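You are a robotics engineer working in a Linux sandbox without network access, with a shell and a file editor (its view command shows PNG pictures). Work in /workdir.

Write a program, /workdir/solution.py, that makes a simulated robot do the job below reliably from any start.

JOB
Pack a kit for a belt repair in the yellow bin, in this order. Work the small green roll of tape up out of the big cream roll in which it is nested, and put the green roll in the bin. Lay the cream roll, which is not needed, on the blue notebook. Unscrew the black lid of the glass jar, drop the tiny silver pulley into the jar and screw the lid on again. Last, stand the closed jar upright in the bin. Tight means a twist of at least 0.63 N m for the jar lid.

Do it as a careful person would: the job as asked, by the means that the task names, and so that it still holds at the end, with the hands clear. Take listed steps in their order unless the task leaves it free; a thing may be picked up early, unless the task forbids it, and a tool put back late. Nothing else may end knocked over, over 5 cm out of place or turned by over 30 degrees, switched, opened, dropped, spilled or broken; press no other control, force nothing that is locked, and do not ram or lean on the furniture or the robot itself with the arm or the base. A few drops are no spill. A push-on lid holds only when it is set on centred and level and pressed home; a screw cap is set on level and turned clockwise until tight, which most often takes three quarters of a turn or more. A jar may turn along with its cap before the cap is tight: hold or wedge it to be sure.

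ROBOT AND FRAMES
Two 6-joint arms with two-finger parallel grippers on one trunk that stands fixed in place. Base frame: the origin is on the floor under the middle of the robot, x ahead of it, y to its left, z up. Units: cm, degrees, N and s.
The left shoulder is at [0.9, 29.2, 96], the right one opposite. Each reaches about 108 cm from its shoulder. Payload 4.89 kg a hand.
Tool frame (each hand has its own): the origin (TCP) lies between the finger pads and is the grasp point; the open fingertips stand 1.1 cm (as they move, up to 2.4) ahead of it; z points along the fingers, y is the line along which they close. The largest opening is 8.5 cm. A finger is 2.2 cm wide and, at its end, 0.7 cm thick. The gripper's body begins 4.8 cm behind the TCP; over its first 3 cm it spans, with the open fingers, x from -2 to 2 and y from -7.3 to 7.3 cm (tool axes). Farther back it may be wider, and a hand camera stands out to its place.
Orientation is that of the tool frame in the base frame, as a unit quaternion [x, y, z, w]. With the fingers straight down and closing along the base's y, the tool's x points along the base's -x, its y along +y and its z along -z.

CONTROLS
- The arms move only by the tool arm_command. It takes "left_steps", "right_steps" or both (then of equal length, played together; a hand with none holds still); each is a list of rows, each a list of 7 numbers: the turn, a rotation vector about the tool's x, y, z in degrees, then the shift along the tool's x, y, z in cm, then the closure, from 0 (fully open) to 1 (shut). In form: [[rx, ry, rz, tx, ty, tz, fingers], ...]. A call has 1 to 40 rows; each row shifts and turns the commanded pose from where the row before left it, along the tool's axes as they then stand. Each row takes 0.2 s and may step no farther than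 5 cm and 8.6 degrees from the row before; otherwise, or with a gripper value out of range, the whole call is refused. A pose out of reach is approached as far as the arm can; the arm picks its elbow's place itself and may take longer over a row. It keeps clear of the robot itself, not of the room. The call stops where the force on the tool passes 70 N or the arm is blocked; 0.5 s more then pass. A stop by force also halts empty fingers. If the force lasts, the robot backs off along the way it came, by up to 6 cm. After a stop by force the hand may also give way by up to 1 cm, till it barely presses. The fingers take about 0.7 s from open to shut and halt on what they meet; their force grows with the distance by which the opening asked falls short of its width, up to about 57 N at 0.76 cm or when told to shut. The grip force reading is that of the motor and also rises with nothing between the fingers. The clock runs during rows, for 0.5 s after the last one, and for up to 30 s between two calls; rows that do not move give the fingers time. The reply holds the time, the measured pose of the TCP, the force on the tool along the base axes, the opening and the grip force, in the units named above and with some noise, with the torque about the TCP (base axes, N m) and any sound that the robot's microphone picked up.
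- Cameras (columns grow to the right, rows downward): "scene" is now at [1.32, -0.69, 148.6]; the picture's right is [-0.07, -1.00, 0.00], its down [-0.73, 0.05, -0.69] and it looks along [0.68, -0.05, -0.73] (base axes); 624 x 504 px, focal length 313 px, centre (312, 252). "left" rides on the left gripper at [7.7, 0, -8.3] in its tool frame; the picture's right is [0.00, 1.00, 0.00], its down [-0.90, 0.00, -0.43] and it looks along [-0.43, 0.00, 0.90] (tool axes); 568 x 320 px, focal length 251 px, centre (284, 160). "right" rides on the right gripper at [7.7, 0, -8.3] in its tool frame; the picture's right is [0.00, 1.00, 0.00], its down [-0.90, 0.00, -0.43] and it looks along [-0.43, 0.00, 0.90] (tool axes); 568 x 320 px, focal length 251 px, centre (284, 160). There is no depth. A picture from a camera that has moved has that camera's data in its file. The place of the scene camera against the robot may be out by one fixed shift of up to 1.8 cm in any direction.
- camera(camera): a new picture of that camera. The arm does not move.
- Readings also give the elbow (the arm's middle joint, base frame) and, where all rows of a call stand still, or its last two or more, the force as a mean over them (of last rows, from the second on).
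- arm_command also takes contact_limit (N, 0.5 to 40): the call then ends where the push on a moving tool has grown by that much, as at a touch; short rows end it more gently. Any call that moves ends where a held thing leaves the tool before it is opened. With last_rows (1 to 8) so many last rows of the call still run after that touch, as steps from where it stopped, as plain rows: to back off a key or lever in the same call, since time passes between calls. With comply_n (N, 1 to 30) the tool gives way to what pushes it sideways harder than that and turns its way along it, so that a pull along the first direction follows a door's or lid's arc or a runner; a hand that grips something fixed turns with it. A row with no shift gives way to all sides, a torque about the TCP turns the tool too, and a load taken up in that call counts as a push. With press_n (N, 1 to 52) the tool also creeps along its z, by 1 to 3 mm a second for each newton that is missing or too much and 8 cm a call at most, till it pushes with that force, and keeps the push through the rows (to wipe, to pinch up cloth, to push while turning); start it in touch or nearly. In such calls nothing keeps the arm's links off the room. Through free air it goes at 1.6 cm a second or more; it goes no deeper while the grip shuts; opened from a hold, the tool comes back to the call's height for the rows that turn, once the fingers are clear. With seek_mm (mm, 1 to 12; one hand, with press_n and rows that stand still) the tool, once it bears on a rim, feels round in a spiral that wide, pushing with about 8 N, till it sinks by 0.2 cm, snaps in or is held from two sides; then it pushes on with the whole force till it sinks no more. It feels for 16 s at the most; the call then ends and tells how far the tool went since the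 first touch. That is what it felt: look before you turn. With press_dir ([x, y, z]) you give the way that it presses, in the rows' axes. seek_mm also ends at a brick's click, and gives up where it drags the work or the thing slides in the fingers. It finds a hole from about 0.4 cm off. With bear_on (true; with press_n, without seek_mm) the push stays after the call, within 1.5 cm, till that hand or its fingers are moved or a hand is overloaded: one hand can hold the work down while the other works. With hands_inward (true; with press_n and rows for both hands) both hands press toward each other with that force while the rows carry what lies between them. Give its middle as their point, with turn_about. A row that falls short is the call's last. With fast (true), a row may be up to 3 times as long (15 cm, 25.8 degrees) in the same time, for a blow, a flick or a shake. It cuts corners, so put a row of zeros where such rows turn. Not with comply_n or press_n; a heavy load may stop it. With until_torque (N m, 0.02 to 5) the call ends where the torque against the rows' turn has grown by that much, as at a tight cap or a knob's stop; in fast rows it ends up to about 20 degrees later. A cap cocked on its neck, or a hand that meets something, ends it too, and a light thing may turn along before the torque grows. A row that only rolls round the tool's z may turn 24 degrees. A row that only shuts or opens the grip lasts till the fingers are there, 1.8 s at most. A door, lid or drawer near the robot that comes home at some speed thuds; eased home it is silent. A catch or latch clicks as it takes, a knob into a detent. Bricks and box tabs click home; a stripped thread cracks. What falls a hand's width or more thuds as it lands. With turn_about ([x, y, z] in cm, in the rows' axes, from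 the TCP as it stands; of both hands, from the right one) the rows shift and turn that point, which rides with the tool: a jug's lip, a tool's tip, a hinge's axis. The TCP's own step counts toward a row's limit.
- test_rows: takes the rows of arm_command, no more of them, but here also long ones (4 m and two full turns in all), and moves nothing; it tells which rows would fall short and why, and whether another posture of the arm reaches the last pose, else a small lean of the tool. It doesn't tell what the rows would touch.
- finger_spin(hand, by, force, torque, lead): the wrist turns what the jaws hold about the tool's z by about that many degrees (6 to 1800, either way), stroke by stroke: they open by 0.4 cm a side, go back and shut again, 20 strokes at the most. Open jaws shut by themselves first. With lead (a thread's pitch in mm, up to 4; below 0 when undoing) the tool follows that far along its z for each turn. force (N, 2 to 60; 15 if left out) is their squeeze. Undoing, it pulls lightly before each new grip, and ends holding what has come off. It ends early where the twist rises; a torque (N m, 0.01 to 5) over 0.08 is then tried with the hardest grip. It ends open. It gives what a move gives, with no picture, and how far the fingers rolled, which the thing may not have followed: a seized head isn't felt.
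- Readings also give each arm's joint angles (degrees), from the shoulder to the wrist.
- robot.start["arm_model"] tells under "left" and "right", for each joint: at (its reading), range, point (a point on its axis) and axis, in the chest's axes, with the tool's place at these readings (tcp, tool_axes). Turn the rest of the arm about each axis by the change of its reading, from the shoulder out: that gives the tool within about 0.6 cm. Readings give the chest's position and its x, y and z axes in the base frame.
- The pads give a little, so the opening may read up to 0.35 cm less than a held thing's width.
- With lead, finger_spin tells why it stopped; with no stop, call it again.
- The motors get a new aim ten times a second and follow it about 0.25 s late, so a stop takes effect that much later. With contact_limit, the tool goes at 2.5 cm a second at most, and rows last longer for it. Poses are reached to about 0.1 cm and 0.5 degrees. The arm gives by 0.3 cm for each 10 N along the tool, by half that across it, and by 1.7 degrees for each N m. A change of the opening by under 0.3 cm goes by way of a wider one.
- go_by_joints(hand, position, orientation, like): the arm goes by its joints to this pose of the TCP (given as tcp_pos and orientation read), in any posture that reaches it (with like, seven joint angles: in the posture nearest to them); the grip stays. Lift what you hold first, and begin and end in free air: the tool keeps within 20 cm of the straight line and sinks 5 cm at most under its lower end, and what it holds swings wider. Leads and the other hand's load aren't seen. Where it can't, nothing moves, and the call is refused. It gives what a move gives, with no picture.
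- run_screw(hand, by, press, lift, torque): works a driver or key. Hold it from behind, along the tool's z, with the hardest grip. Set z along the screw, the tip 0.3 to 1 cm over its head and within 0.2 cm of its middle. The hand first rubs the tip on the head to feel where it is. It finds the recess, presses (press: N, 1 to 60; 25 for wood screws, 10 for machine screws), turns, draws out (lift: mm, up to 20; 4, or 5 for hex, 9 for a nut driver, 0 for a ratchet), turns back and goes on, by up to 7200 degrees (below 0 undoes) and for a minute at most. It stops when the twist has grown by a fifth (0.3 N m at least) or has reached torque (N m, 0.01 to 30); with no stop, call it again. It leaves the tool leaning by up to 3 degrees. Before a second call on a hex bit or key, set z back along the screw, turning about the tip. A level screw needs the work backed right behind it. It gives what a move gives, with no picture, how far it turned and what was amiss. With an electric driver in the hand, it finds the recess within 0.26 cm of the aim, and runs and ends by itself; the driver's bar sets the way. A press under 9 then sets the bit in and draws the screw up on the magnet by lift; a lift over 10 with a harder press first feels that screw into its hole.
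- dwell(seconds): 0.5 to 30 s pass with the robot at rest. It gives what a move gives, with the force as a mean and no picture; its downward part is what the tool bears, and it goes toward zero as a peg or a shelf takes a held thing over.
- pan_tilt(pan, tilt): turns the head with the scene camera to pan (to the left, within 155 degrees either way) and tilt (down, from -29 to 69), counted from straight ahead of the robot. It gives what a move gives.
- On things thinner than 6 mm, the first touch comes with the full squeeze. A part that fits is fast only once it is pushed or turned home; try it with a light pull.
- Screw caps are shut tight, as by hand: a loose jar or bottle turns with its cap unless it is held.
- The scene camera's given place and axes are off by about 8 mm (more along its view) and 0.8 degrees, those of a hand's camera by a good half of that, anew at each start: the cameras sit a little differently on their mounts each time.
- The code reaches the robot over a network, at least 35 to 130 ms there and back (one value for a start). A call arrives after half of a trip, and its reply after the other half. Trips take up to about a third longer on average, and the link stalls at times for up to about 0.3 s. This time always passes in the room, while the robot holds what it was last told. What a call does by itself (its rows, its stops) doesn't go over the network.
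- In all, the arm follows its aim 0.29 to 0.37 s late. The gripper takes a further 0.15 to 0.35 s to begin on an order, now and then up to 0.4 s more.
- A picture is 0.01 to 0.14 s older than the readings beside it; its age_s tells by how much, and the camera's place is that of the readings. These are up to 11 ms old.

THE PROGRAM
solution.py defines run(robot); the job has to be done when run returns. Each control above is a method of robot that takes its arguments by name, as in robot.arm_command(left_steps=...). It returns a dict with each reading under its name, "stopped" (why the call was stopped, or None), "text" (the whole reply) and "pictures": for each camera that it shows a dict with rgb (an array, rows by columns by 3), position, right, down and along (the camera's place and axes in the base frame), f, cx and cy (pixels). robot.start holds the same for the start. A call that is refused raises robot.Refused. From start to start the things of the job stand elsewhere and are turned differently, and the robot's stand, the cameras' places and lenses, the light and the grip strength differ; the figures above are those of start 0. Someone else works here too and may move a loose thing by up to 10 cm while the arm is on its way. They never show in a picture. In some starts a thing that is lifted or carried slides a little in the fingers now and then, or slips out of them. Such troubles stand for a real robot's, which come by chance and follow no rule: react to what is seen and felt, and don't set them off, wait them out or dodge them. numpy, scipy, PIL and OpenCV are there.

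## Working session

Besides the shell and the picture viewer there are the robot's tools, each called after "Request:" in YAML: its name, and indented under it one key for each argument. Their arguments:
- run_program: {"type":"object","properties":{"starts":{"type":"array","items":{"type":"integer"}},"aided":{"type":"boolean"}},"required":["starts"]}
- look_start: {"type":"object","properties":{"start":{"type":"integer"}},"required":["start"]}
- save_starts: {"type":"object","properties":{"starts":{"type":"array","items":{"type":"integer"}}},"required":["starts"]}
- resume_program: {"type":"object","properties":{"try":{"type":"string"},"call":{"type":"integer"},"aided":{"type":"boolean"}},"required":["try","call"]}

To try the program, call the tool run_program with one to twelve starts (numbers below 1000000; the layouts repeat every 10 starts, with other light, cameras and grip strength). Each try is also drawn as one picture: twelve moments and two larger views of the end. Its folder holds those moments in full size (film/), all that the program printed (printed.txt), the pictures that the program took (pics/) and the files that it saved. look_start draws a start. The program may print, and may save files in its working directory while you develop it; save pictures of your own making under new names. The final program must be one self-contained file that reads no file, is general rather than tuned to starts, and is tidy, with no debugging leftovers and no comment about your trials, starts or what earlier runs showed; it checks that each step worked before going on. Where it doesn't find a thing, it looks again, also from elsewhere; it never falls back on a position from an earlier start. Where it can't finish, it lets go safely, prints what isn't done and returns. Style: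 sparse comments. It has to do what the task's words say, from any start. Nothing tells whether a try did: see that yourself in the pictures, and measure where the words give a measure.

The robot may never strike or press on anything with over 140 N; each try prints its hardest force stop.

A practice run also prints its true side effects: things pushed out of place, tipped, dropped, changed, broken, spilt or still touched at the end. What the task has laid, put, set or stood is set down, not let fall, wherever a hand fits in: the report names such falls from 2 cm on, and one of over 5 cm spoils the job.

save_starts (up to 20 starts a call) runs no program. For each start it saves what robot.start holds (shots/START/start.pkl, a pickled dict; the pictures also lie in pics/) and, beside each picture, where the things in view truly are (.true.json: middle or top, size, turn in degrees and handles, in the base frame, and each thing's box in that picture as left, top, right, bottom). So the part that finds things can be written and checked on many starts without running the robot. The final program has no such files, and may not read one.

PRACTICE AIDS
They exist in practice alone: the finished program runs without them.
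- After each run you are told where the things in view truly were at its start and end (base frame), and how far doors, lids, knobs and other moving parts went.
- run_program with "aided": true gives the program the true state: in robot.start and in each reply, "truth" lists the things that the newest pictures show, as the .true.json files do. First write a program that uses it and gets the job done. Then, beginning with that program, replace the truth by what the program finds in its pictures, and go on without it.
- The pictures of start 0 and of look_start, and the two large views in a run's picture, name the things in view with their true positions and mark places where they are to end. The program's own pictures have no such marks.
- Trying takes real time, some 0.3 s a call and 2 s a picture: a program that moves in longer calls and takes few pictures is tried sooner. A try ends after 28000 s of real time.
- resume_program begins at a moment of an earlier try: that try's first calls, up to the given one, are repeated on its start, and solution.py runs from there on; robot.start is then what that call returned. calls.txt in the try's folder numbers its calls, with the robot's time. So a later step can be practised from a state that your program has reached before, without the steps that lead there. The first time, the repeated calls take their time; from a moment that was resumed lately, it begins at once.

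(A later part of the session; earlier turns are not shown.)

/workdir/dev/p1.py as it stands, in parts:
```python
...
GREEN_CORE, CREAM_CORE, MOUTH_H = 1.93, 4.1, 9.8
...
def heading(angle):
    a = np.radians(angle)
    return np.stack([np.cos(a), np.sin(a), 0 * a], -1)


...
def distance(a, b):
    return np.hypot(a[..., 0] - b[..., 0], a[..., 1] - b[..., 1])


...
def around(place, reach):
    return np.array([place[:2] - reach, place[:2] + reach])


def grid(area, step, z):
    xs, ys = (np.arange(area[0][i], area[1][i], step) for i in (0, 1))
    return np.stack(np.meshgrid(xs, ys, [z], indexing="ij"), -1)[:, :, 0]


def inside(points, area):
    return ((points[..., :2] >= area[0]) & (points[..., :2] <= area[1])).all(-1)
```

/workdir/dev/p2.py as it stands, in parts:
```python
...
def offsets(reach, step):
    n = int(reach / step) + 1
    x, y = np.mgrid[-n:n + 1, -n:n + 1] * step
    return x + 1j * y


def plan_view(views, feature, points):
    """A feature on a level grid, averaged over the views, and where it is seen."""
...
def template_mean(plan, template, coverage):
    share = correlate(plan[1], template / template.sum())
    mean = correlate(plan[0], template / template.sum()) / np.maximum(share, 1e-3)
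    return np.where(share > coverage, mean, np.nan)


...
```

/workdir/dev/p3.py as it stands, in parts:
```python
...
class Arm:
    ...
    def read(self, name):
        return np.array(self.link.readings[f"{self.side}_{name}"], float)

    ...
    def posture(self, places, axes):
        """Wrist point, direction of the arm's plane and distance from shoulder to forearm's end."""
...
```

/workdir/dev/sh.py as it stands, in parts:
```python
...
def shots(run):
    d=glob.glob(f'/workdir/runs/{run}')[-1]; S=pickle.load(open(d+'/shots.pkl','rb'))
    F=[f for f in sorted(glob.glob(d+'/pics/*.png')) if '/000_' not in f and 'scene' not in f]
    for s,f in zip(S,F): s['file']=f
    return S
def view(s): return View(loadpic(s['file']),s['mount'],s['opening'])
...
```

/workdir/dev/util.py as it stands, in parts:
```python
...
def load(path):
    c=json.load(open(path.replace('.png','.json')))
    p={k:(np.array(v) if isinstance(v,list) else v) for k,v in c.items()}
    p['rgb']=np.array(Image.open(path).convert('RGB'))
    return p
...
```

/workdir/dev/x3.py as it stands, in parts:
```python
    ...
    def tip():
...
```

```bash
cd /workdir; for s in 0 1 3; do echo == $s; grep -v "find \(bin\|notebook\|cream\|jar\)" runs/025_start$s/log.txt | grep -B7 -A1 TROUBLE | cut -c1-200; done
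```

```text
== 0
56 tip>take PIC right
      find green near [59.5   0.25 96.  ] err [-0.   -0.05] 
57 135s tip>take>close_in>feel_to r [ 59.95  -0.3  100.97] F [-0.3, -0.5, 0.3] w 8.52 g 0.0  
58 137s tip>take>close_in>settle r [ 59.86  -0.19 100.88] F [-0.1, -0.3, 0.6] w 8.52 g 0.1  
59 140s tip>take>close_in r [59.89 -0.28 98.44] F [0.6, 0.4, 0.0] w 8.52 g 0.1  
60 142s tip>take>fingers r [59.9  -0.27 98.46] F [-0.1, 0.4, -0.2] w 6.08 g 56.7  
61 146s tip>rise r [ 59.97  -0.24 116.95] F [0.5, -0.2, 0.4] w 0.01 g 44.9 stopped in row 16 (right hand): the held thing left the tool {'heard': 'thud'}
TROUBLE the green left the fingers
62 148s recover>withdraw>let_go>fingers r [ 59.93  -0.26 117.03] F [-0.1, -0.5, 0.8] w 8.5 g 0.1  
--
117 287s pack_green>locate_level>locate>look_down>travel r [ 30.87 -27.86 136.13] F [-0.7, -0.3, 0.2] w 8.53 g 0.1  
118 291s pack_green>locate_level>locate>look_down>travel r [ 59.19 -17.76 122.46] F [-0.3, -0.3, -0.6] w 8.53 g 0.1  
119 pack_green>locate_level>locate>look_down PIC right
      find green  None  [57.7, 6.6, 99.1]
120 297s pack_green>locate_level>locate>look_down>travel r [ 68.26 -23.08 122.27] F [0.5, 0.3, 0.8] w 8.53 g 0.0  
121 pack_green>locate_level>locate>look_down PIC right
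      find green  None  [57.7, 6.6, 99.1]
TROUBLE the green is not in sight
122 302s pack_green>locate_level>set_level>locate>look_down>travel r [ 57.62   0.82 122.27] F [-0.9, 1.1, -0.3] w 8.53 g 0.1  
--
128 318s pack_green>locate_level>set_level>take>close_in r [58.73  5.81 99.69] F [0.0, 0.5, 0.2] w 8.53 g 0.1  
129 320s pack_green>locate_level>set_level>take>fingers r [58.74  5.81 99.71] F [-0.3, 0.1, 0.1] w 6.09 g 55.9  
130 323s pack_green>locate_level>set_level>put_aside>put_down>carry>rise r [ 58.91   5.92 108.28] F [0.3, -0.4, 0.7] w 6.09 g 56.3  
131 328s pack_green>locate_level>set_level>put_aside>put_down>carry r [ 59.73  -1.54 108.27] F [0.8, 0.0, -0.3] w 6.09 g 56.6  
132 330s pack_green>locate_level>set_level>put_aside>put_down>carry>rise r [ 59.82  -1.63 112.07] F [-0.4, 0.3, 0.2] w 6.09 g 56.4  
133 332s pack_green>locate_level>set_level>put_aside>put_down>carry r [ 58.4    2.97 112.13] F [0.1, 0.3, -0.8] w 6.09 g 56.5  
134 338s pack_green>locate_level>set_level>put_aside>put_down>set_down>touch_down r [ 58.74   2.89 105.18] F [-0.4, 0.1, -0.6] w 6.09 g 56.2 stopped in row 12 (right hand): the arm was blocked (forear
TROUBLE something is under the green
135 recover PIC right
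--
152 395s pack_green>put_in_bin>deliver>carry>rise r [ 58.83   1.1  113.89] F [0.4, 0.1, 0.0] w 1.69 g 57.2  {'hardest press of base, trunk or arm so far': '80 N', 'stops so far': 1}
153 399s pack_green>put_in_bin>deliver>carry r [ 49.36 -16.13 113.85] F [0.3, -0.2, -0.2] w 1.69 g 56.5  {'hardest press of base, trunk or arm so far': '80 N', 'stops so far': 1}
154 401s pack_green>put_in_bin>deliver>watch>park l [ 29.81  33.16 136.14] F [0.3, -0.2, -0.3] w 8.5 g 0.1  {'hardest press of base, trunk or arm so far': '80 N', 'stops so far': 1}
155 pack_green>put_in_bin>deliver>watch PIC right
156 pack_green>put_in_bin>deliver>watch PIC left
157 404s pack_green>put_in_bin>deliver>carry r [ 49.09 -15.74 113.94] F [0.1, 0.5, 1.2] w 1.69 g 56.6  {'hardest press of base, trunk or arm so far': '80 N', 'stops so far': 1}
158 408s pack_green>put_in_bin>deliver>set_down>touch_down r [ 49.08 -15.62 106.14] F [-0.5, 0.0, 0.2] w 0.0 g 45.3 stopped in row 10 (right hand): the held thing left the tool {'hardest press of base
TROUBLE the green left the fingers
159 409s recover>withdraw>let_go>fingers r [ 49.09 -15.63 106.12] F [0.1, -0.4, -0.4] w 3.28 g 0.1  {'hardest press of base, trunk or arm so far': '80 N', 'stops so far': 1}
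== 1
      find green  [44.85 -9.   96.  ] err [-0.45  0.8 ] 
87 240s pack_green>locate_level>locate>look_down>travel r [ 49.86  -5.84 122.43] F [-0.6, -0.3, 0.9] w 8.49 g 0.0  
88 pack_green>locate_level>locate>look_down PIC right
      find green  None  [45.3, -9.8, 99.1]
89 246s pack_green>locate_level>locate>look_down>travel r [ 71.43 -33.7  122.06] F [-0.1, -0.3, 0.2] w 8.49 g 0.1  
90 pack_green>locate_level>locate>look_down PIC right
      find green  None  [45.3, -9.8, 99.1]
TROUBLE the green is not in sight
91 252s pack_green>locate_level>set_level>locate>look_down>travel r [ 49.95  -6.16 122.14] F [-0.3, 0.1, -0.1] w 8.49 g 0.1  
--
111 311s pack_green>take>close_in>feel_to r [ 45.9   -7.35 101.36] F [-0.4, 0.5, 0.0] w 3.31 g 0.2  
112 313s pack_green>take>close_in>settle r [ 45.9   -7.35 101.35] F [0.2, 0.2, -0.3] w 3.31 g 0.0  
113 315s pack_green>take>close_in>settle r [ 45.94  -7.23 101.18] F [1.0, -0.5, 0.3] w 3.31 g 0.1  
114 318s pack_green>take>close_in r [45.82 -7.17 98.8 ] F [0.2, 0.0, 0.2] w 3.31 g 0.0  
115 320s pack_green>take>fingers r [45.82 -7.17 98.81] F [0.3, -0.2, 0.2] w 1.81 g 44.2  
116 324s pack_green>put_in_bin>deliver>carry>rise r [ 45.88  -7.16 113.74] F [0.0, 0.4, -0.2] w 1.74 g 45.0  
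117 327s pack_green>put_in_bin>deliver>carry r [ 56.71 -17.07 113.59] F [0.6, -0.2, 0.5] w 0.01 g 35.4 stopped in row 15 (right hand): the held thing left the tool 
TROUBLE the green left the fingers
118 329s recover>withdraw>let_go>fingers r [ 56.71 -17.07 113.57] F [-0.5, 0.1, 0.2] w 3.26 g 0.0  
== 3
59 tip>take PIC left
      find green near [56.7   2.15 96.  ] err [ 0.1  -0.05] 
60 145s tip>take>close_in>feel_to l [ 56.77   2.55 100.86] F [0.4, 0.1, 0.9] w 8.52 g 0.1  
61 146s tip>take>close_in>settle l [ 56.77   2.78 100.94] F [-0.7, 0.3, -0.7] w 8.52 g 0.1  
62 150s tip>take>close_in l [56.74  2.78 98.38] F [-0.6, 0.7, -0.2] w 8.52 g 0.0  
63 152s tip>take>fingers l [56.74  2.78 98.4 ] F [0.1, -0.5, 2.7] w 6.08 g 57.2  
64 154s tip>rise l [ 56.88   2.75 109.77] F [0.2, 0.3, -1.4] w 0.01 g 41.7 stopped in row 11 (left hand): the held thing left the tool 
TROUBLE the green left the fingers
65 156s recover>withdraw>let_go>fingers l [ 56.79   2.72 109.86] F [-0.5, 0.5, 0.3] w 8.53 g 0.1  
--
      find green  None  [66.0, -9.9, 99.4]
135 351s pack_green>locate_level>locate>look_down>travel>park l [ 31.16  33.28 136.2 ] F [0.3, -1.0, -0.4] w 8.45 g 0.1  
136 353s pack_green>locate_level>locate>look_down>travel>park l [ 31.18  34.34 136.18] F [0.7, 0.1, 0.0] w 8.45 g 0.1  
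137 355s pack_green>locate_level>locate>look_down>travel r [ 30.91 -22.91 136.35] F [0.2, 0.3, -0.5] w 8.49 g 0.1  
138 362s pack_green>locate_level>locate>look_down>travel r [ 71.21 -15.73 122.12] F [-0.4, -0.3, -0.4] w 8.49 g 0.0  
139 pack_green>locate_level>locate>look_down PIC right
      find green  None  [66.0, -9.9, 99.4]
TROUBLE the green is not in sight
140 366s pack_green>locate_level>set_level>locate>look_down>travel r [ 68.33 -18.66 122.42] F [0.4, -0.4, -0.4] w 8.49 g 0.1  
--
204 550s pack_green>put_in_bin>deliver>carry>rise r [ 52.97   0.08 113.67] F [0.0, -0.4, -1.0] w 1.65 g 58.5  
205 555s pack_green>put_in_bin>deliver>carry r [ 72.29  -9.93 113.9 ] F [0.0, -0.3, -0.7] w 1.65 g 57.5  
206 556s pack_green>put_in_bin>deliver>watch>park l [ 30.67  33.65 136.18] F [-0.1, 0.4, -1.2] w 8.53 g 0.0  
207 pack_green>put_in_bin>deliver>watch PIC right
208 pack_green>put_in_bin>deliver>watch PIC left
209 559s pack_green>put_in_bin>deliver>carry r [ 72.33  -9.94 114.  ] F [0.1, 0.5, 0.1] w 1.65 g 57.6  
210 563s pack_green>put_in_bin>deliver>set_down>touch_down r [ 72.4   -9.88 105.78] F [-0.5, 0.2, -0.1] w 0.0 g 46.3 stopped in row 11 (right hand): the held thing left the tool {'heard': 'thud'}
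TROUBLE the green left the fingers
211 565s recover>withdraw>let_go>fingers r [ 72.45  -9.88 105.68] F [0.0, 0.3, 0.7] w 3.27 g 0.0  
```

```bash
cd /workdir; for s in 4 6 9; do echo == $s; grep -v "find \(bin\|notebook\|cream\|jar\)" runs/025_start$s/log.txt | grep -m2 -B9 -A1 TROUBLE | cut -c1-200; done
```

```text
== 4
87 232s pack_green>locate_level>locate>look_down>travel l [ 50.89   4.32 122.36] F [0.2, -0.5, 0.7] w 8.52 g 0.0  
88 pack_green>locate_level>locate>look_down PIC left
      find green  None  [45.3, 3.9, 99.1]
89 237s pack_green>locate_level>locate>look_down>travel>park l [ 31.1   33.35 136.16] F [-0.6, -0.3, 0.2] w 8.52 g 0.0  
90 239s pack_green>locate_level>locate>look_down>travel>park l [ 30.97  34.05 136.18] F [0.0, -0.1, 0.0] w 8.52 g 0.1  
91 241s pack_green>locate_level>locate>look_down>travel r [ 30.58 -22.71 136.27] F [0.3, 0.1, -0.3] w 8.55 g 0.2  
92 247s pack_green>locate_level>locate>look_down>travel r [ 68.46 -17.79 122.22] F [0.4, -0.2, 0.2] w 8.55 g 0.0  
93 pack_green>locate_level>locate>look_down PIC right
      find green  None  [45.3, 3.9, 99.1]
TROUBLE the green is not in sight
94 252s pack_green>locate_level>set_level>locate>look_down>travel r [ 49.97   1.43 122.31] F [-0.6, 0.6, 0.2] w 8.55 g 0.1  
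--
108 pack_green>locate_level>locate>look_down PIC right
      find green  [45.45  2.1  96.  ] err [ 0.05 -0.  ] 
109 293s pack_green>take>travel r [ 45.75   0.17 113.04] F [-0.4, 0.4, 0.1] w 8.5 g 0.1  
110 pack_green>take PIC right
      find green near [45.45  2.   96.  ] err [ 0.05 -0.1 ] 
111 295s pack_green>take>close_in>fingers r [ 45.76   0.17 113.06] F [0.6, -0.1, -0.6] w 3.3 g 0.1  
112 301s pack_green>take>close_in>feel_to r [ 45.94   0.08 101.28] F [0.3, 0.5, -0.2] w 3.3 g 0.1  
113 303s pack_green>take>close_in>settle r [ 45.8   -0.03 101.25] F [0.8, -0.2, 0.1] w 3.3 g 0.0  
114 306s pack_green>take>close_in r [45.79 -0.   99.71] F [0.3, 0.3, 0.9] w 3.3 g 0.4 stopped in row 9 (right hand): touch 
TROUBLE the right hand was stopped: stopped in row 9 (right hand): the force on the tool changed by as much as was asked; the commanded pose now lies on the row's line, as far along as the tool got
115 306s recover>withdraw>let_go>fingers r [45.8  -0.   99.72] F [-0.8, 0.1, 0.0] w 3.3 g 0.7  
== 6
59 148s tip>take>travel l [ 49.98  -2.46 112.99] F [0.0, -1.0, -0.6] w 8.54 g 0.1  
60 tip>take PIC left
      find green near [50.55 -2.4  96.  ] err [ 0.05 -0.1 ] 
61 155s tip>take>close_in>feel_to l [ 49.92  -2.36 101.06] F [0.5, -0.4, -0.1] w 8.54 g 0.1  
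62 158s tip>take>close_in l [49.93 -2.33 98.39] F [0.1, 0.2, 1.1] w 8.54 g 0.1  
63 161s tip>take>fingers l [49.92 -2.33 98.31] F [-0.1, 0.3, 0.0] w 6.03 g 60.3  
64 165s tip>rise l [ 49.95  -2.36 119.09] F [-0.3, -0.4, -0.5] w 6.03 g 60.9  
65 174s tip l [ 74.39   6.69 119.01] F [0.4, 0.9, -0.5] w 6.03 g 59.9  
66 175s tip l [ 74.49   6.68 118.98] F [1.0, -0.2, -0.5] w 6.03 g 60.3  {'left hand out of reach, approached as far as the arm can': 'row 1 (row 1: joint 3 at its end (1 is at the shoulder); short by 
TROUBLE the left hand was stopped: None
67 recover PIC left
--
69 191s recover>put_aside>put_down>carry l [ 81.48   7.1  118.92] F [0.7, -0.3, -0.6] w 6.03 g 60.2  
70 200s recover>put_aside>put_down>set_down>touch_down l [ 81.63   7.05 100.26] F [-0.5, 0.2, -0.7] w 6.03 g 60.0  {'the left forearm leant on something, up to 36 N': '', 'hardest press of base, trunk
71 203s recover>put_aside>put_down>set_down>touch_down l [ 81.77   7.11 100.73] F [0.3, 0.0, -1.3] w 6.03 g 60.2 stopped in row 12 (left hand): the arm was blocked (forearm on something outside) {'the
72 204s recover>put_aside>put_down>set_down>withdraw>let_go>fingers l [ 81.8    7.09 100.77] F [-0.5, -0.5, 0.1] w 8.52 g 0.2  {'the left forearm leant on something, up to 30 N': '', 'hardest press of
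73 207s recover>put_aside>put_down>set_down>withdraw>rise l [ 81.84   7.08 112.53] F [0.3, 0.3, 0.6] w 8.52 g 0.0  {'the left forearm leant on something, up to 23 N': '', 'hardest press of base, trunk
74 209s tip>locate>look_down>travel>rise l [ 81.83   7.17 112.99] F [0.1, 0.2, -0.2] w 8.52 g 0.1  {'hardest press of base, trunk or arm so far': '67 N', 'stops so far': 1}
75 212s tip>locate>look_down>travel l [ 80.3   10.21 121.39] F [1.2, -0.5, 0.0] w 8.52 g 0.0  {'hardest press of base, trunk or arm so far': '67 N', 'stops so far': 1}
76 tip>locate>look_down PIC left
      find green  [83.7  5.7 96. ] err [ 0.2 -0.1] 
TROUBLE no way to take the green
77 221s pack_green>locate_level>locate>look_down>travel>park l [ 31.37  33.52 136.2 ] F [0.2, 0.2, 1.0] w 8.52 g 0.1  {'hardest press of base, trunk or arm so far': '67 N', 'stops so far': 1}
== 9
55 tip>locate>look_down PIC right
      find green  [52.35  3.6  96.  ] err [ 0.15 -0.1 ] 
56 142s tip>take>travel r [ 52.62  -0.48 113.37] F [1.0, -0.3, 0.6] w 8.51 g 0.2  
57 143s tip>take>travel r [ 51.71   3.45 112.96] F [-0.4, -0.3, -0.2] w 8.51 g 0.0  
58 tip>take PIC right
      find green near [52.35  3.6  96.  ] err [ 0.15 -0.1 ] 
59 150s tip>take>close_in>feel_to r [ 51.85   3.7  100.95] F [-0.9, -0.8, -1.0] w 8.51 g 0.0  
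60 151s tip>take>close_in>settle r [ 51.75   3.53 100.83] F [-0.1, 0.4, -0.3] w 8.51 g 0.1  
61 154s tip>take>close_in r [51.71  3.39 99.41] F [1.1, -0.6, 2.0] w 8.51 g 0.2 stopped in row 9 (right hand): touch 
TROUBLE the right hand was stopped: stopped in row 9 (right hand): the force on the tool changed by as much as was asked; the commanded pose now lies on the row's line, as far along as the tool got
62 155s recover>withdraw>let_go>fingers r [51.71  3.39 99.42] F [0.5, -0.2, 1.8] w 8.51 g 0.3  
--
      find green  [61.95 18.6  96.  ] err [-0.55  0.4 ] 
110 302s pack_green>take>travel>park l [ 31.09  33.26 135.97] F [0.9, 0.3, 0.1] w 8.54 g 0.1  
111 304s pack_green>take>travel>park l [ 31.33  34.4  136.15] F [0.7, 0.1, 0.5] w 8.54 g 0.0  
112 306s pack_green>take>travel r [ 30.76 -22.72 136.01] F [-0.2, -0.4, -0.2] w 8.53 g 0.1  
113 312s pack_green>take>travel r [ 59.95  18.57 113.09] F [-0.3, -0.2, 0.1] w 8.53 g 0.1  
114 pack_green>take PIC right
      find green near [62.   18.35 96.  ] err [-0.5   0.15] 
115 314s pack_green>take>close_in>fingers r [ 59.95  18.57 113.08] F [1.0, 0.3, 0.2] w 3.25 g 0.1  
116 319s pack_green>take>close_in>feel_to r [ 59.89  18.47 104.49] F [0.8, -0.2, 0.4] w 3.25 g 0.4 stopped in row 11 (right hand): touch 
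TROUBLE the right hand was stopped: stopped in row 11 (right hand): the force on the tool changed by as much as was asked; the commanded pose now lies on the row's line, as far along as the tool got
117 320s recover>withdraw>let_go>fingers r [ 59.91  18.47 104.49] F [1.1, -0.2, 1.4] w 3.25 g 0.2  
```

```bash
cd /workdir/dev; python3 sh.py 025_start9 '^(9[0-9]|10[0-9]|11[0-9]|12[0-9]) ' 6 0.8 3; grep -v "find \(bin\|notebook\|cream\|jar\)" ../runs/025_start0/log.txt | sed -n '/^134 /,$p' | cut -c1-330 | sed "s/{'hardest press of base, trunk or arm so far': '80 N', 'stops so far': 1}//" | grep -v "park\|PIC" | head -60
```

```text
134 338s pack_green>locate_level>set_level>put_aside>put_down>set_down>touch_down r [ 58.74   2.89 105.18] F [-0.4, 0.1, -0.6] w 6.09 g 56.2 stopped in row 12 (right hand): the arm was blocked (forearm on something outside) {'the right forearm leant on something, up to 81 N': '', 'hardest press of base, trunk or arm so far': '80
TROUBLE something is under the green
136 341s recover>put_aside>put_down>carry>rise r [ 58.77   2.8  112.16] F [-0.2, 0.2, 0.0] w 6.09 g 56.0  {'the right forearm leant on something, up to 15 N': '', 'hardest press of base, trunk or arm so far': '80 N', 'stops so far': 1}
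137 348s recover>put_aside>put_down>carry r [ 59.21   2.67 112.46] F [-0.1, 0.7, -0.7] w 6.09 g 56.9  
138 354s recover>put_aside>put_down>set_down>touch_down r [59.33  2.61 99.5 ] F [0.3, 0.2, 0.3] w 6.09 g 55.9  
139 357s recover>put_aside>put_down>set_down>touch_down r [59.19  2.56 98.24] F [-0.6, 0.2, 0.3] w 6.09 g 56.4 stopped in row 14 (right hand): touch 
140 359s recover>put_aside>put_down>set_down>withdraw>let_go>fingers r [59.19  2.56 98.24] F [-0.1, 0.7, -0.4] w 8.53 g 0.1  
141 362s recover>put_aside>put_down>set_down>withdraw>rise r [ 59.13   2.52 113.09] F [0.0, 0.0, -0.4] w 8.53 g 0.1  
142 369s pack_green>locate>look_down>travel r [ 59.37 -18.7  122.24] F [0.3, -0.5, 0.0] w 8.53 g 0.0  
144 374s pack_green>locate_level>locate>look_down>travel r [ 59.01  -2.74 122.24] F [-0.7, -0.6, 0.3] w 8.53 g 0.0  
      find green  [58.8   3.15 96.  ] err [-0.1   0.05] 
146 379s pack_green>take>travel r [ 58.72   1.16 113.1 ] F [0.2, 0.0, 0.8] w 8.53 g 0.0  
      find green near [58.85  3.1  96.  ] err [-0.05 -0.  ] 
148 381s pack_green>take>close_in>fingers r [ 58.72   1.15 113.01] F [0.2, 0.4, 0.1] w 3.22 g 0.0  
149 387s pack_green>take>close_in>feel_to r [ 58.84   1.07 101.21] F [1.0, -0.7, -0.4] w 3.22 g 0.1  
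150 390s pack_green>take>close_in r [58.71  1.06 98.79] F [0.7, 0.0, 0.0] w 3.22 g 0.0  
151 392s pack_green>take>fingers r [58.69  0.98 98.81] F [0.4, -0.1, 0.2] w 1.79 g 56.8  
152 395s pack_green>put_in_bin>deliver>carry>rise r [ 58.83   1.1  113.89] F [0.4, 0.1, 0.0] w 1.69 g 57.2  
153 399s pack_green>put_in_bin>deliver>carry r [ 49.36 -16.13 113.85] F [0.3, -0.2, -0.2] w 1.69 g 56.5  
157 404s pack_green>put_in_bin>deliver>carry r [ 49.09 -15.74 113.94] F [0.1, 0.5, 1.2] w 1.69 g 56.6  
158 408s pack_green>put_in_bin>deliver>set_down>touch_down r [ 49.08 -15.62 106.14] F [-0.5, 0.0, 0.2] w 0.0 g 45.3 stopped in row 10 (right hand): the held thing left the tool 
TROUBLE the green left the fingers
159 409s recover>withdraw>let_go>fingers r [ 49.09 -15.63 106.12] F [0.1, -0.4, -0.4] w 3.28 g 0.1  
160 411s recover>withdraw>rise r [ 49.08 -15.66 112.98] F [-0.4, 0.3, 0.4] w 3.28 g 0.0  
161 413s recover>withdraw>fingers r [ 49.08 -15.66 112.97] F [0.1, -0.1, -0.1] w 8.5 g 0.1  
162 416s pack_green>locate>look_down>travel r [ 59.47 -18.26 122.32] F [-0.7, 0.2, -0.7] w 8.5 g 0.0  
164 420s pack_green>locate_level>locate>look_down>travel r [ 53.2  -10.98 122.45] F [0.5, -0.3, -0.3] w 8.5 g 0.0  
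      find green  [ 46.9  -14.15  96.4 ] err [-0.   -0.05] 
166 424s pack_green>take>travel r [ 47.78 -15.98 112.87] F [-0.3, 0.3, -0.3] w 8.5 g 0.0  
      find green near [ 46.85 -14.15  96.4 ] err [-0.05 -0.05] 
168 425s pack_green>take>close_in>fingers r [ 47.78 -15.99 112.87] F [0.4, -0.2, -0.6] w 3.32 g 0.0  
169 431s pack_green>take>close_in>feel_to r [ 47.95 -15.71 101.72] F [-0.3, -0.8, 1.2] w 3.32 g 0.0  
170 433s pack_green>take>close_in>settle r [ 48.   -15.92 101.62] F [0.6, 0.3, -0.7] w 3.32 g 0.1  
171 434s pack_green>take>close_in>settle r [ 47.91 -15.93 101.61] F [0.0, -0.4, -1.3] w 3.32 g 0.1  
172 438s pack_green>take>close_in r [ 47.8  -15.91  99.35] F [0.1, 0.0, 0.7] w 3.32 g 0.0  
173 439s pack_green>take>fingers r [ 47.79 -15.82  99.35] F [-0.9, -0.2, 0.8] w 1.7 g 56.9  
174 443s pack_green>put_in_bin>deliver>carry>rise r [ 47.86 -15.91 113.74] F [0.3, -0.2, 0.5] w 1.7 g 57.0  
175 445s pack_green>put_in_bin>deliver>carry r [ 49.05 -16.07 113.8 ] F [-0.3, 0.2, 0.4] w 1.7 g 56.5  
179 449s pack_green>put_in_bin>deliver>carry r [ 49.31 -15.83 113.83] F [-0.7, 0.3, 0.3] w 1.7 g 56.8  
180 456s pack_green>put_in_bin>deliver>set_down>touch_down r [ 49.15 -15.64 100.17] F [-0.1, -0.6, -0.8] w 1.7 g 56.2  
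181 458s pack_green>put_in_bin>deliver>set_down>touch_down r [ 49.16 -15.75  99.38] F [0.1, -1.0, 0.8] w 1.7 g 56.7 stopped in row 11 (right hand): touch 
182 460s pack_green>put_in_bin>deliver>set_down>withdraw>let_go>fingers r [ 49.16 -15.75  99.38] F [-0.7, 0.4, 0.6] w 3.32 g 0.1  
183 462s pack_green>put_in_bin>deliver>set_down>withdraw>rise r [ 49.19 -15.7  112.93] F [0.5, -1.1, -0.4] w 3.32 g 0.1  
184 464s pack_green>put_in_bin>deliver>set_down>withdraw>fingers r [ 49.19 -15.7  112.93] F [0.9, 1.1, -0.8] w 8.51 g 0.1  
185 467s pack_green>put_in_bin>locate>look_down>travel r [ 53.27 -11.18 122.35] F [-0.7, -0.4, 0.0] w 8.51 g 0.0  
      find green  [ 48.1  -13.85  96.4 ] err [-0.1  -0.05] 
```

View /workdir/v/m.png

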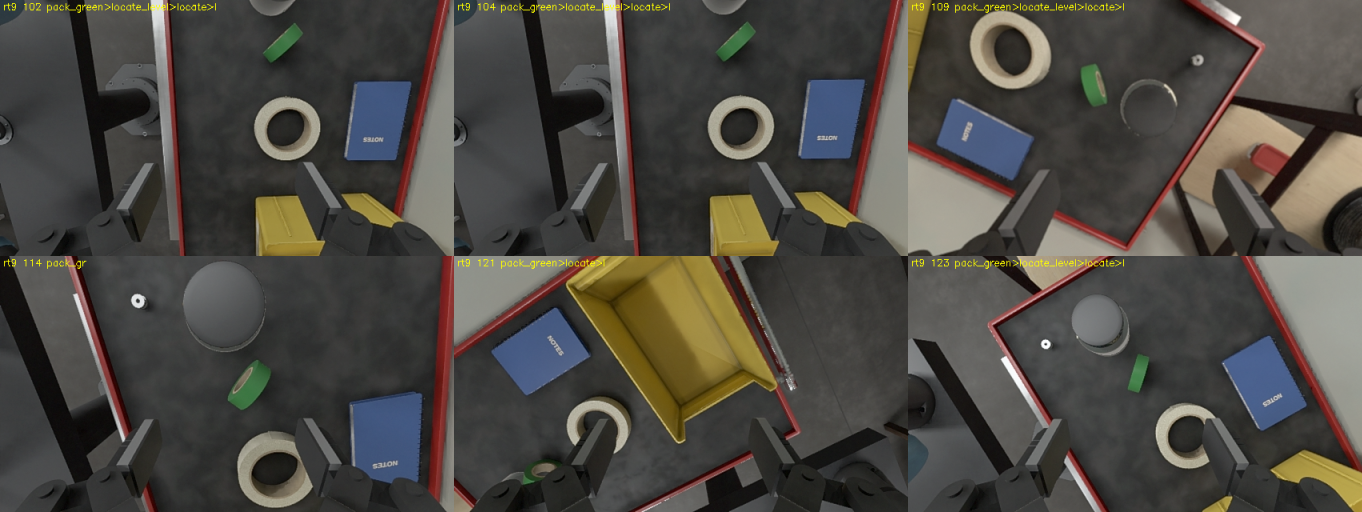

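```bash
cd /workdir/dev; cat > t51.py <<'E'
exec(open('sh.py').read().split('if __name__')[0])
import os
def ring_score(v,c,z):
    step=.15; outer=3.1; inner=GREEN_CORE; area=around(c,2.5)
    points = grid(area + [[-outer - 2], [outer + 2]], step, z)
    plan, radius = plan_view([v], 'green', points), np.abs(offsets(outer + 2, step))
    beside = (radius < inner - 0.2) | ((radius > outer + 0.7) & (radius < outer + 1.8))
    score = template_mean(plan, (radius >= inner) & (radius < outer), 0.6) - template_mean(plan, beside, 0.3)
    return np.where(inside(points,area),np.nan_to_num(score,nan=-1),-1).max()
flat=[];tip=[]
for d in sorted(glob.glob('/workdir/runs/0[12]*')):
    if not os.path.exists(d+'/shots.pkl') or os.path.basename(d)<'016': continue
    for s in shots(os.path.basename(d)):
        t=s['T'].get('insulating tape')
        if not t or 'file' not in s or s['load'] or not re.search('green|tip|lay_in',s['where']) or 'watch' in s['where']: continue
        c=np.array(t['centre']); o=np.array(json.load(open(s['file'][:-3]+'json'))['position'])
        if distance(o,c)>14: continue
        sc=ring_score(view(s),c,97.9 if t['tilt']>45 else c[2]+.95)
        (tip if t['tilt']>45 else flat).append((round(float(sc),2),os.path.basename(d),s['n'],s['where'][-40:],t['tilt']))
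flat.sort(); tip.sort(reverse=True)
print(len(flat),len(tip)); print(*flat[:25],sep='\n'); print(np.percentile([f[0] for f in flat],[5,10,50])); print(*tip[:8],sep='\n')
E
python3 t51.py
```

```text
207 95
(0.64, '024_start68', 58, 'pack_green>put_in_bin>locate>look_down', 0)
(0.67, '017_start52', 69, 'pack_green>put_in_bin>locate>look_down', 0)
(0.69, '017_start53', 79, 'pack_green>put_in_bin>locate>look_down', 0)
(0.7, '016_start42', 57, 'pack_green>put_in_bin>locate>look_down', 0)
(0.7, '017_start47', 72, 'pack_green>put_in_bin>locate>look_down', 0)
(0.7, '017_start57', 73, 'pack_green>put_in_bin>locate>look_down', 0)
(0.7, '017_start59', 90, 'pack_green>put_in_bin>locate>look_down', 0)
(0.7, '024_start61', 74, 'pack_green>put_in_bin>locate>look_down', 0)
(0.7, '024_start62', 59, 'pack_green>put_in_bin>locate>look_down', 0)
(0.7, '024_start65', 81, 'pack_green>put_in_bin>locate>look_down', 0)
(0.7, '024_start67', 76, 'pack_green>put_in_bin>locate>look_down', 0)
(0.71, '016_start37', 74, 'pack_green>put_in_bin>locate>look_down', 0)
(0.71, '017_start54', 74, 'pack_green>put_in_bin>locate>look_down', 0)
(0.71, '024_start64', 74, 'pack_green>put_in_bin>locate>look_down', 0)
(0.72, '016_start48', 58, 'pack_green>put_in_bin>locate>look_down', 0)
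(0.72, '017_start49', 72, 'pack_green>put_in_bin>locate>look_down', 0)
(0.72, '024_start60', 58, 'pack_green>put_in_bin>locate>look_down', 0)
(0.73, '017_start51', 73, 'pack_green>put_in_bin>locate>look_down', 0)
(0.73, '017_start55', 90, 'pack_green>put_in_bin>locate>look_down', 0)
(0.73, '017_start56', 59, 'pack_green>put_in_bin>locate>look_down', 0)
(0.73, '024_start63', 78, 'pack_green>put_in_bin>locate>look_down', 0)
(0.73, '024_start77', 75, 'pack_green>put_in_bin>locate>look_down', 0)
(0.73, '025_start4', 142, 'pack_green>put_in_bin>locate>look_down', 0)
(0.74, '017_start58', 57, 'pack_green>put_in_bin>locate>look_down', 0)
(0.75, '016_start39', 73, 'pack_green>put_in_bin>locate>look_down', 0)
[0.7  0.73 0.86]
(0.9, '025_start0', 147, 'pack_green>take', 180)
(0.89, '025_start3', 199, 'pack_green>take', 180)
(0.89, '025_start3', 197, 'pack_green>locate_level>locate>look_down', 180)
(0.88, '025_start1', 127, 'pack_green>take', 180)
(0.88, '025_start0', 145, 'pack_green>locate_level>locate>look_down', 180)
(0.87, '025_start1', 125, 'pack_green>locate_level>locate>look_down', 180)
(0.78, '025_start0', 186, 'pack_green>put_in_bin>locate>look_down', 180)
(0.77, '025_start0', 167, 'pack_green>take', 180)
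```

```bash
cd /workdir/dev; sed -i "s/t\['tilt'\]>45/45<t['tilt']<135/g; s/print(\*flat\[:25\],sep='\\\\n')/print(*flat[:3],sep='\\\\n')/" t51.py; python3 t51.py; python3 - <<'E'
import pickle,numpy as np
S=pickle.load(open('/workdir/shots/0/start.pkl','rb'))
np.set_printoptions(precision=2,suppress=True)
m=S['arm_model']['right']
for k,v in m.items(): print(k,np.array(v))
print(S['right_elbow'],S['right_tcp_pos'])
E
```

```text
223 79
(0.63, '025_start3', 217, 'pack_green>locate_level>locate>look_down', 180)
(0.64, '024_start68', 58, 'pack_green>put_in_bin>locate>look_down', 0)
(0.67, '017_start52', 69, 'pack_green>put_in_bin>locate>look_down', 0)
[0.7  0.72 0.86]
(0.48, '025_start0', 104, 'pack_green>locate_level>locate>look_down', 90)
(0.46, '025_start9', 219, 'pack_green>take', 90)
(0.45, '025_start9', 240, 'pack_green>take', 90)
(0.45, '025_start9', 235, 'pack_green>locate_level>locate>look_down', 90)
(0.45, '025_start9', 214, 'pack_green>locate_level>locate>look_down', 90)
(0.45, '025_start9', 198, 'pack_green>take', 90)
(0.45, '025_start9', 193, 'pack_green>locate_level>locate>look_down', 90)
(0.45, '025_start9', 177, 'pack_green>take', 90)
at [23.6  -7.55  0.   68.55 61.   90.   23.62]
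range [[-170.  170.]
 [ -95.  112.]
 [   0.    0.]
 [   2.  164.]
 [ -66.  273.]
 [-170.  170.]
 [-175.  175.]]
point [[  6.   -42.     0.  ]
 [  0.48 -29.35   0.  ]
 [  0.48 -29.35   0.  ]
 [  0.6  -43.59  42.13]
 [ 32.02 -29.87  61.13]
 [ 26.94 -18.23  61.13]
 [ 36.1  -14.23  51.13]]
axis [[ 0.    0.    1.  ]
 [-0.4   0.92  0.  ]
 [ 0.    0.    0.  ]
 [-0.4   0.92  0.  ]
 [ 0.4  -0.92  0.  ]
 [-0.92 -0.4   0.  ]
 [ 0.    0.   -1.  ]]
slides [False False False False False False False]
tcp [ 36.1  -14.23  36.93]
tool_axes [[-1.  0.  0.]
 [ 0.  1.  0.]
 [ 0.  0. -1.]]
[0.42, -43.58, 138.0] [36.1, -14.25, 132.92]
```

```bash
cd /workdir/dev; python3 - <<'E'
exec(open('sh.py').read().split('if __name__')[0])
for run,n in (('025_start0',135),('025_start6',67),('025_start9',58)):
    s=[s for s in shots(run) if s['n']==n][0]
    sign=1 if s['side']=='left' else -1
    a=Arm.__new__(Arm); a.sign=sign; a.base=np.array([6,42*sign,96.])
    place={135:s['place'],67:np.array([81.77,7.11,100.73]),58:np.array([51.71,3.39,99.41])}[n]
    axes=s['axes']
    wrist,az,st=a.posture(place,axes)
    out=np.cross(axes[:,2],heading(az+90)); end=wrist-10*out/np.linalg.norm(out)
    print(run,s['side'],'z',axes[:,2],'wrist',wrist,'az',az,'end',end,'stretch',st)
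    for k in range(0,25,4): print('  ',k,end+heading(az+90*sign)*k)
    print({k:v for k,v in s['at'].items()},s['angle'],s['top'])
E
grep -h "^7[01] " ../runs/025_start6/log.txt | cut -c1-400
```

```text
025_start0 right z [ 0.63  0.36 -0.69] wrist [ 43.57  -5.86 121.88] az 29.110038696136805 end [ 37.54  -9.22 114.65] stretch 47.33363896230304
   0 [ 37.54  -9.22 114.65]
   4 [ 39.49 -12.71 114.65]
   8 [ 41.43 -16.2  114.65]
   12 [ 43.38 -19.7  114.65]
   16 [ 45.32 -23.19 114.65]
   20 [ 47.27 -26.69 114.65]
   24 [ 49.22 -30.18 114.65]
{'cream': array([45.  ,  4.95, 96.  ]), 'bin': array([ 53.45, -18.72,  96.  ]), 'notebook': array([72.03, 12.43, 96.  ]), 'jar': array([44.72, 22.  , 96.  ]), 'pulley': array([50.5, 13. , 96. ])} {'bin': np.float64(-37.75), 'notebook': np.float64(164.75), 'tipped green': np.float64(-30.0)} [[ 38.3 -34. ]
 [ 84.3  34. ]]
025_start6 left z [ 0.02  0.1  -1.  ] wrist [ 81.35   4.74 124.81] az -17.210317089743818 end [ 71.79   7.7  124.93] stretch 78.52299614318673
   0 [ 71.79   7.7  124.93]
   4 [ 72.98  11.52 124.93]
   8 [ 74.16  15.34 124.93]
   12 [ 75.35  19.16 124.93]
   16 [ 76.53  22.98 124.93]
   20 [ 77.71  26.8  124.93]
   24 [ 78.9   30.62 124.93]
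{'cream': array([56.25,  8.55, 96.  ]), 'bin': array([ 67.52, -10.87,  96.  ]), 'notebook': array([70.8 , 14.56, 96.  ]), 'jar': array([57.39, 28.23, 96.  ]), 'pulley': array([46.7, 24.9, 96. ])} {'bin': np.float64(161.25), 'notebook': np.float64(83.5)} [[ 43.4 -28.9]
 [ 89.4  39.1]]
025_start9 right z [ 0.7   0.11 -0.7 ] wrist [ 34.77   0.63 116.47] az 40.99810947828961 end [ 29.03  -4.36 109.96] stretch 44.334755228583745
   0 [ 29.03  -4.36 109.96]
   4 [ 31.66  -7.38 109.96]
   8 [ 34.28 -10.39 109.96]
   12 [ 36.91 -13.41 109.96]
   16 [ 39.53 -16.43 109.96]
   20 [ 42.15 -19.45 109.96]
   24 [ 44.78 -22.47 109.96]
{'cream': array([64.5,  3.9, 96. ]), 'bin': array([ 71.13, -17.6 ,  96.  ]), 'notebook': array([81.62,  4.94, 96.  ]), 'jar': array([61.09, 26.84, 96.  ]), 'pulley': array([50.8, 30.7, 96. ]), 'green': array([52.35,  3.6 , 96.  ])} {'bin': np.float64(2.25), 'notebook': np.float64(90.0)} [[ 43.4 -28.9]
 [ 89.4  39.1]]
70 200s recover>put_aside>put_down>set_down>touch_down l [ 81.63   7.05 100.26] F [-0.5, 0.2, -0.7] w 6.03 g 60.0  {'the left forearm leant on something, up to 36 N': '', 'hardest press of base, trunk or arm so far': '36 N'}
71 203s recover>put_aside>put_down>set_down>touch_down l [ 81.77   7.11 100.73] F [0.3, 0.0, -1.3] w 6.03 g 60.2 stopped in row 12 (left hand): the arm was blocked (forearm on something outside) {'the left forearm leant on something, up to 83 N': '', 'hardest press of base, trunk or arm so far': '67 N', 'stops so far': 1}
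```

```bash
cd /workdir; grep -v "find \(bin\|notebook\|cream\|jar\)" runs/025_start9/log.txt | sed -n '/^62 /,/^72 /p' | cut -c1-200; grep -v "find \(bin\|notebook\|cream\|jar\)" runs/025_start4/log.txt | sed -n '/^94 /,/^107 /p;/^115 /,/^130 /p' | cut -c1-200
```

```text
62 155s recover>withdraw>let_go>fingers r [51.71  3.39 99.42] F [0.5, -0.2, 1.8] w 8.51 g 0.3  
63 158s recover>withdraw>rise r [ 51.77   3.34 112.96] F [0.1, 0.6, -0.3] w 8.51 g 0.0  
64 167s tip>locate>look_down>travel r [ 52.95  -1.32 121.82] F [0.2, -1.4, -0.2] w 8.51 g 0.1  
65 169s tip>locate>look_down>travel r [ 55.36  -1.5  122.34] F [-0.1, -0.2, 0.2] w 8.51 g 0.0  
66 tip>locate>look_down PIC right
      find green  [50.1 -2.4 96. ] err [ 0.1 -0.1] 
67 173s tip>locate>look_down>travel r [ 55.07  -5.2  122.28] F [-0.4, 0.3, 0.3] w 8.51 g 0.1  
68 tip>locate>look_down PIC right
      find green  [50.1 -2.4 96. ] err [ 0.1 -0.1] 
69 177s tip>take>travel r [ 50.04  -2.57 113.04] F [0.4, -0.1, 0.2] w 8.51 g 0.0  
70 tip>take PIC right
      find green near [50.   -2.45 96.  ] err [-0.   -0.15] 
71 179s tip>take>close_in>fingers r [ 50.04  -2.57 113.07] F [-0.1, -0.5, 0.0] w 0.0 g 47.1  
72 185s tip>take>close_in>feel_to r [ 49.94  -2.3  101.34] F [1.1, -0.4, 0.0] w 0.0 g 47.4  
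94 252s pack_green>locate_level>set_level>locate>look_down>travel r [ 49.97   1.43 122.31] F [-0.6, 0.6, 0.2] w 8.55 g 0.1  
95 pack_green>locate_level>set_level>locate>look_down PIC right
      find tipped green  [45.32  3.83 96.  ] err [ 0.02 -0.07] 
96 257s pack_green>locate_level>set_level>take>travel r [ 45.39   2.38 113.06] F [0.5, -0.4, -0.6] w 8.55 g 0.0  
97 pack_green>locate_level>set_level>take PIC right
      find tipped green near [45.32  3.83 96.  ] err [ 0.02 -0.07] 
98 263s pack_green>locate_level>set_level>take>close_in>feel_to r [ 45.37   2.41 102.22] F [0.3, -0.1, -0.1] w 8.55 g 0.1  
99 266s pack_green>locate_level>set_level>take>close_in r [45.42  2.4  99.72] F [-0.7, -0.6, -0.3] w 8.55 g 0.0  
100 268s pack_green>locate_level>set_level>take>fingers r [45.43  2.39 99.73] F [0.2, 0.3, 2.1] w 6.15 g 46.6  
101 271s pack_green>locate_level>set_level>put_aside>put_down>carry>rise r [ 45.42   2.38 104.35] F [1.0, 0.3, -0.4] w 6.15 g 46.5  
102 275s pack_green>locate_level>set_level>put_aside>put_down>carry r [ 44.93   2.53 104.41] F [0.5, 0.4, -0.3] w 6.15 g 46.1  
103 279s pack_green>locate_level>set_level>put_aside>put_down>set_down>touch_down r [44.85  2.42 99.4 ] F [-0.8, 0.5, -0.1] w 6.15 g 46.4  
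104 282s pack_green>locate_level>set_level>put_aside>put_down>set_down>touch_down r [44.77  2.43 98.51] F [-0.6, 0.4, 0.5] w 6.15 g 46.1 stopped in row 14 (right hand): touch 
105 284s pack_green>locate_level>set_level>put_aside>put_down>set_down>withdraw>let_go>fingers r [44.77  2.43 98.51] F [0.3, 0.2, 0.5] w 8.5 g 0.1  
106 286s pack_green>locate_level>set_level>put_aside>put_down>set_down>withdraw>rise r [ 44.74   2.47 112.95] F [-0.5, -0.7, -1.0] w 8.5 g 0.1  
107 290s pack_green>locate_level>locate>look_down>travel r [ 50.26  -0.75 122.33] F [-0.3, 1.1, -0.2] w 8.5 g 0.0  
115 306s recover>withdraw>let_go>fingers r [45.8  -0.   99.72] F [-0.8, 0.1, 0.0] w 3.3 g 0.7  
116 309s recover>withdraw>rise r [ 45.76  -0.13 112.95] F [0.7, 0.6, 0.5] w 3.3 g 0.1  
117 311s recover>withdraw>fingers r [ 45.76  -0.13 112.94] F [0.2, 0.7, -0.3] w 8.51 g 0.1  
118 315s pack_green>locate>look_down>travel r [ 66.35 -15.87 122.36] F [0.0, 0.0, 0.2] w 8.51 g 0.1  
119 pack_green>locate>look_down PIC right
120 320s pack_green>locate_level>locate>look_down>travel r [ 50.51  -0.9  122.25] F [-0.5, 0.2, -0.1] w 8.51 g 0.2  
121 pack_green>locate_level>locate>look_down PIC right
      find green  [46.5  -5.55 96.  ] err [ 0.1  -0.05] 
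122 324s pack_green>locate_level>locate>look_down>travel r [ 52.32  -5.54 122.38] F [0.2, -0.3, 0.2] w 8.51 g 0.1  
123 pack_green>locate_level>locate>look_down PIC right
      find green  [46.5  -5.55 96.  ] err [ 0.1  -0.05] 
124 328s pack_green>take>travel r [ 44.5   -5.16 113.03] F [-0.2, -0.5, 0.3] w 8.51 g 0.1  
125 pack_green>take PIC right
      find green near [46.45 -5.6  96.  ] err [ 0.05 -0.1 ] 
126 330s pack_green>take>close_in>fingers r [ 44.5   -5.17 113.04] F [1.1, 0.4, 0.0] w 3.28 g 0.1  
127 336s pack_green>take>close_in>feel_to r [ 44.49  -5.18 101.31] F [-0.6, 0.3, -0.1] w 3.23 g 0.0  
128 340s pack_green>take>close_in r [44.46 -5.26 98.78] F [-0.4, 0.1, 0.3] w 3.23 g 0.1  
129 341s pack_green>take>fingers r [44.46 -5.26 98.79] F [-0.8, -0.2, -0.6] w 1.77 g 46.7  
130 345s pack_green>put_in_bin>deliver>carry>rise r [ 44.47  -5.33 113.76] F [0.9, -0.5, -0.3] w 1.77 g 47.2  
```

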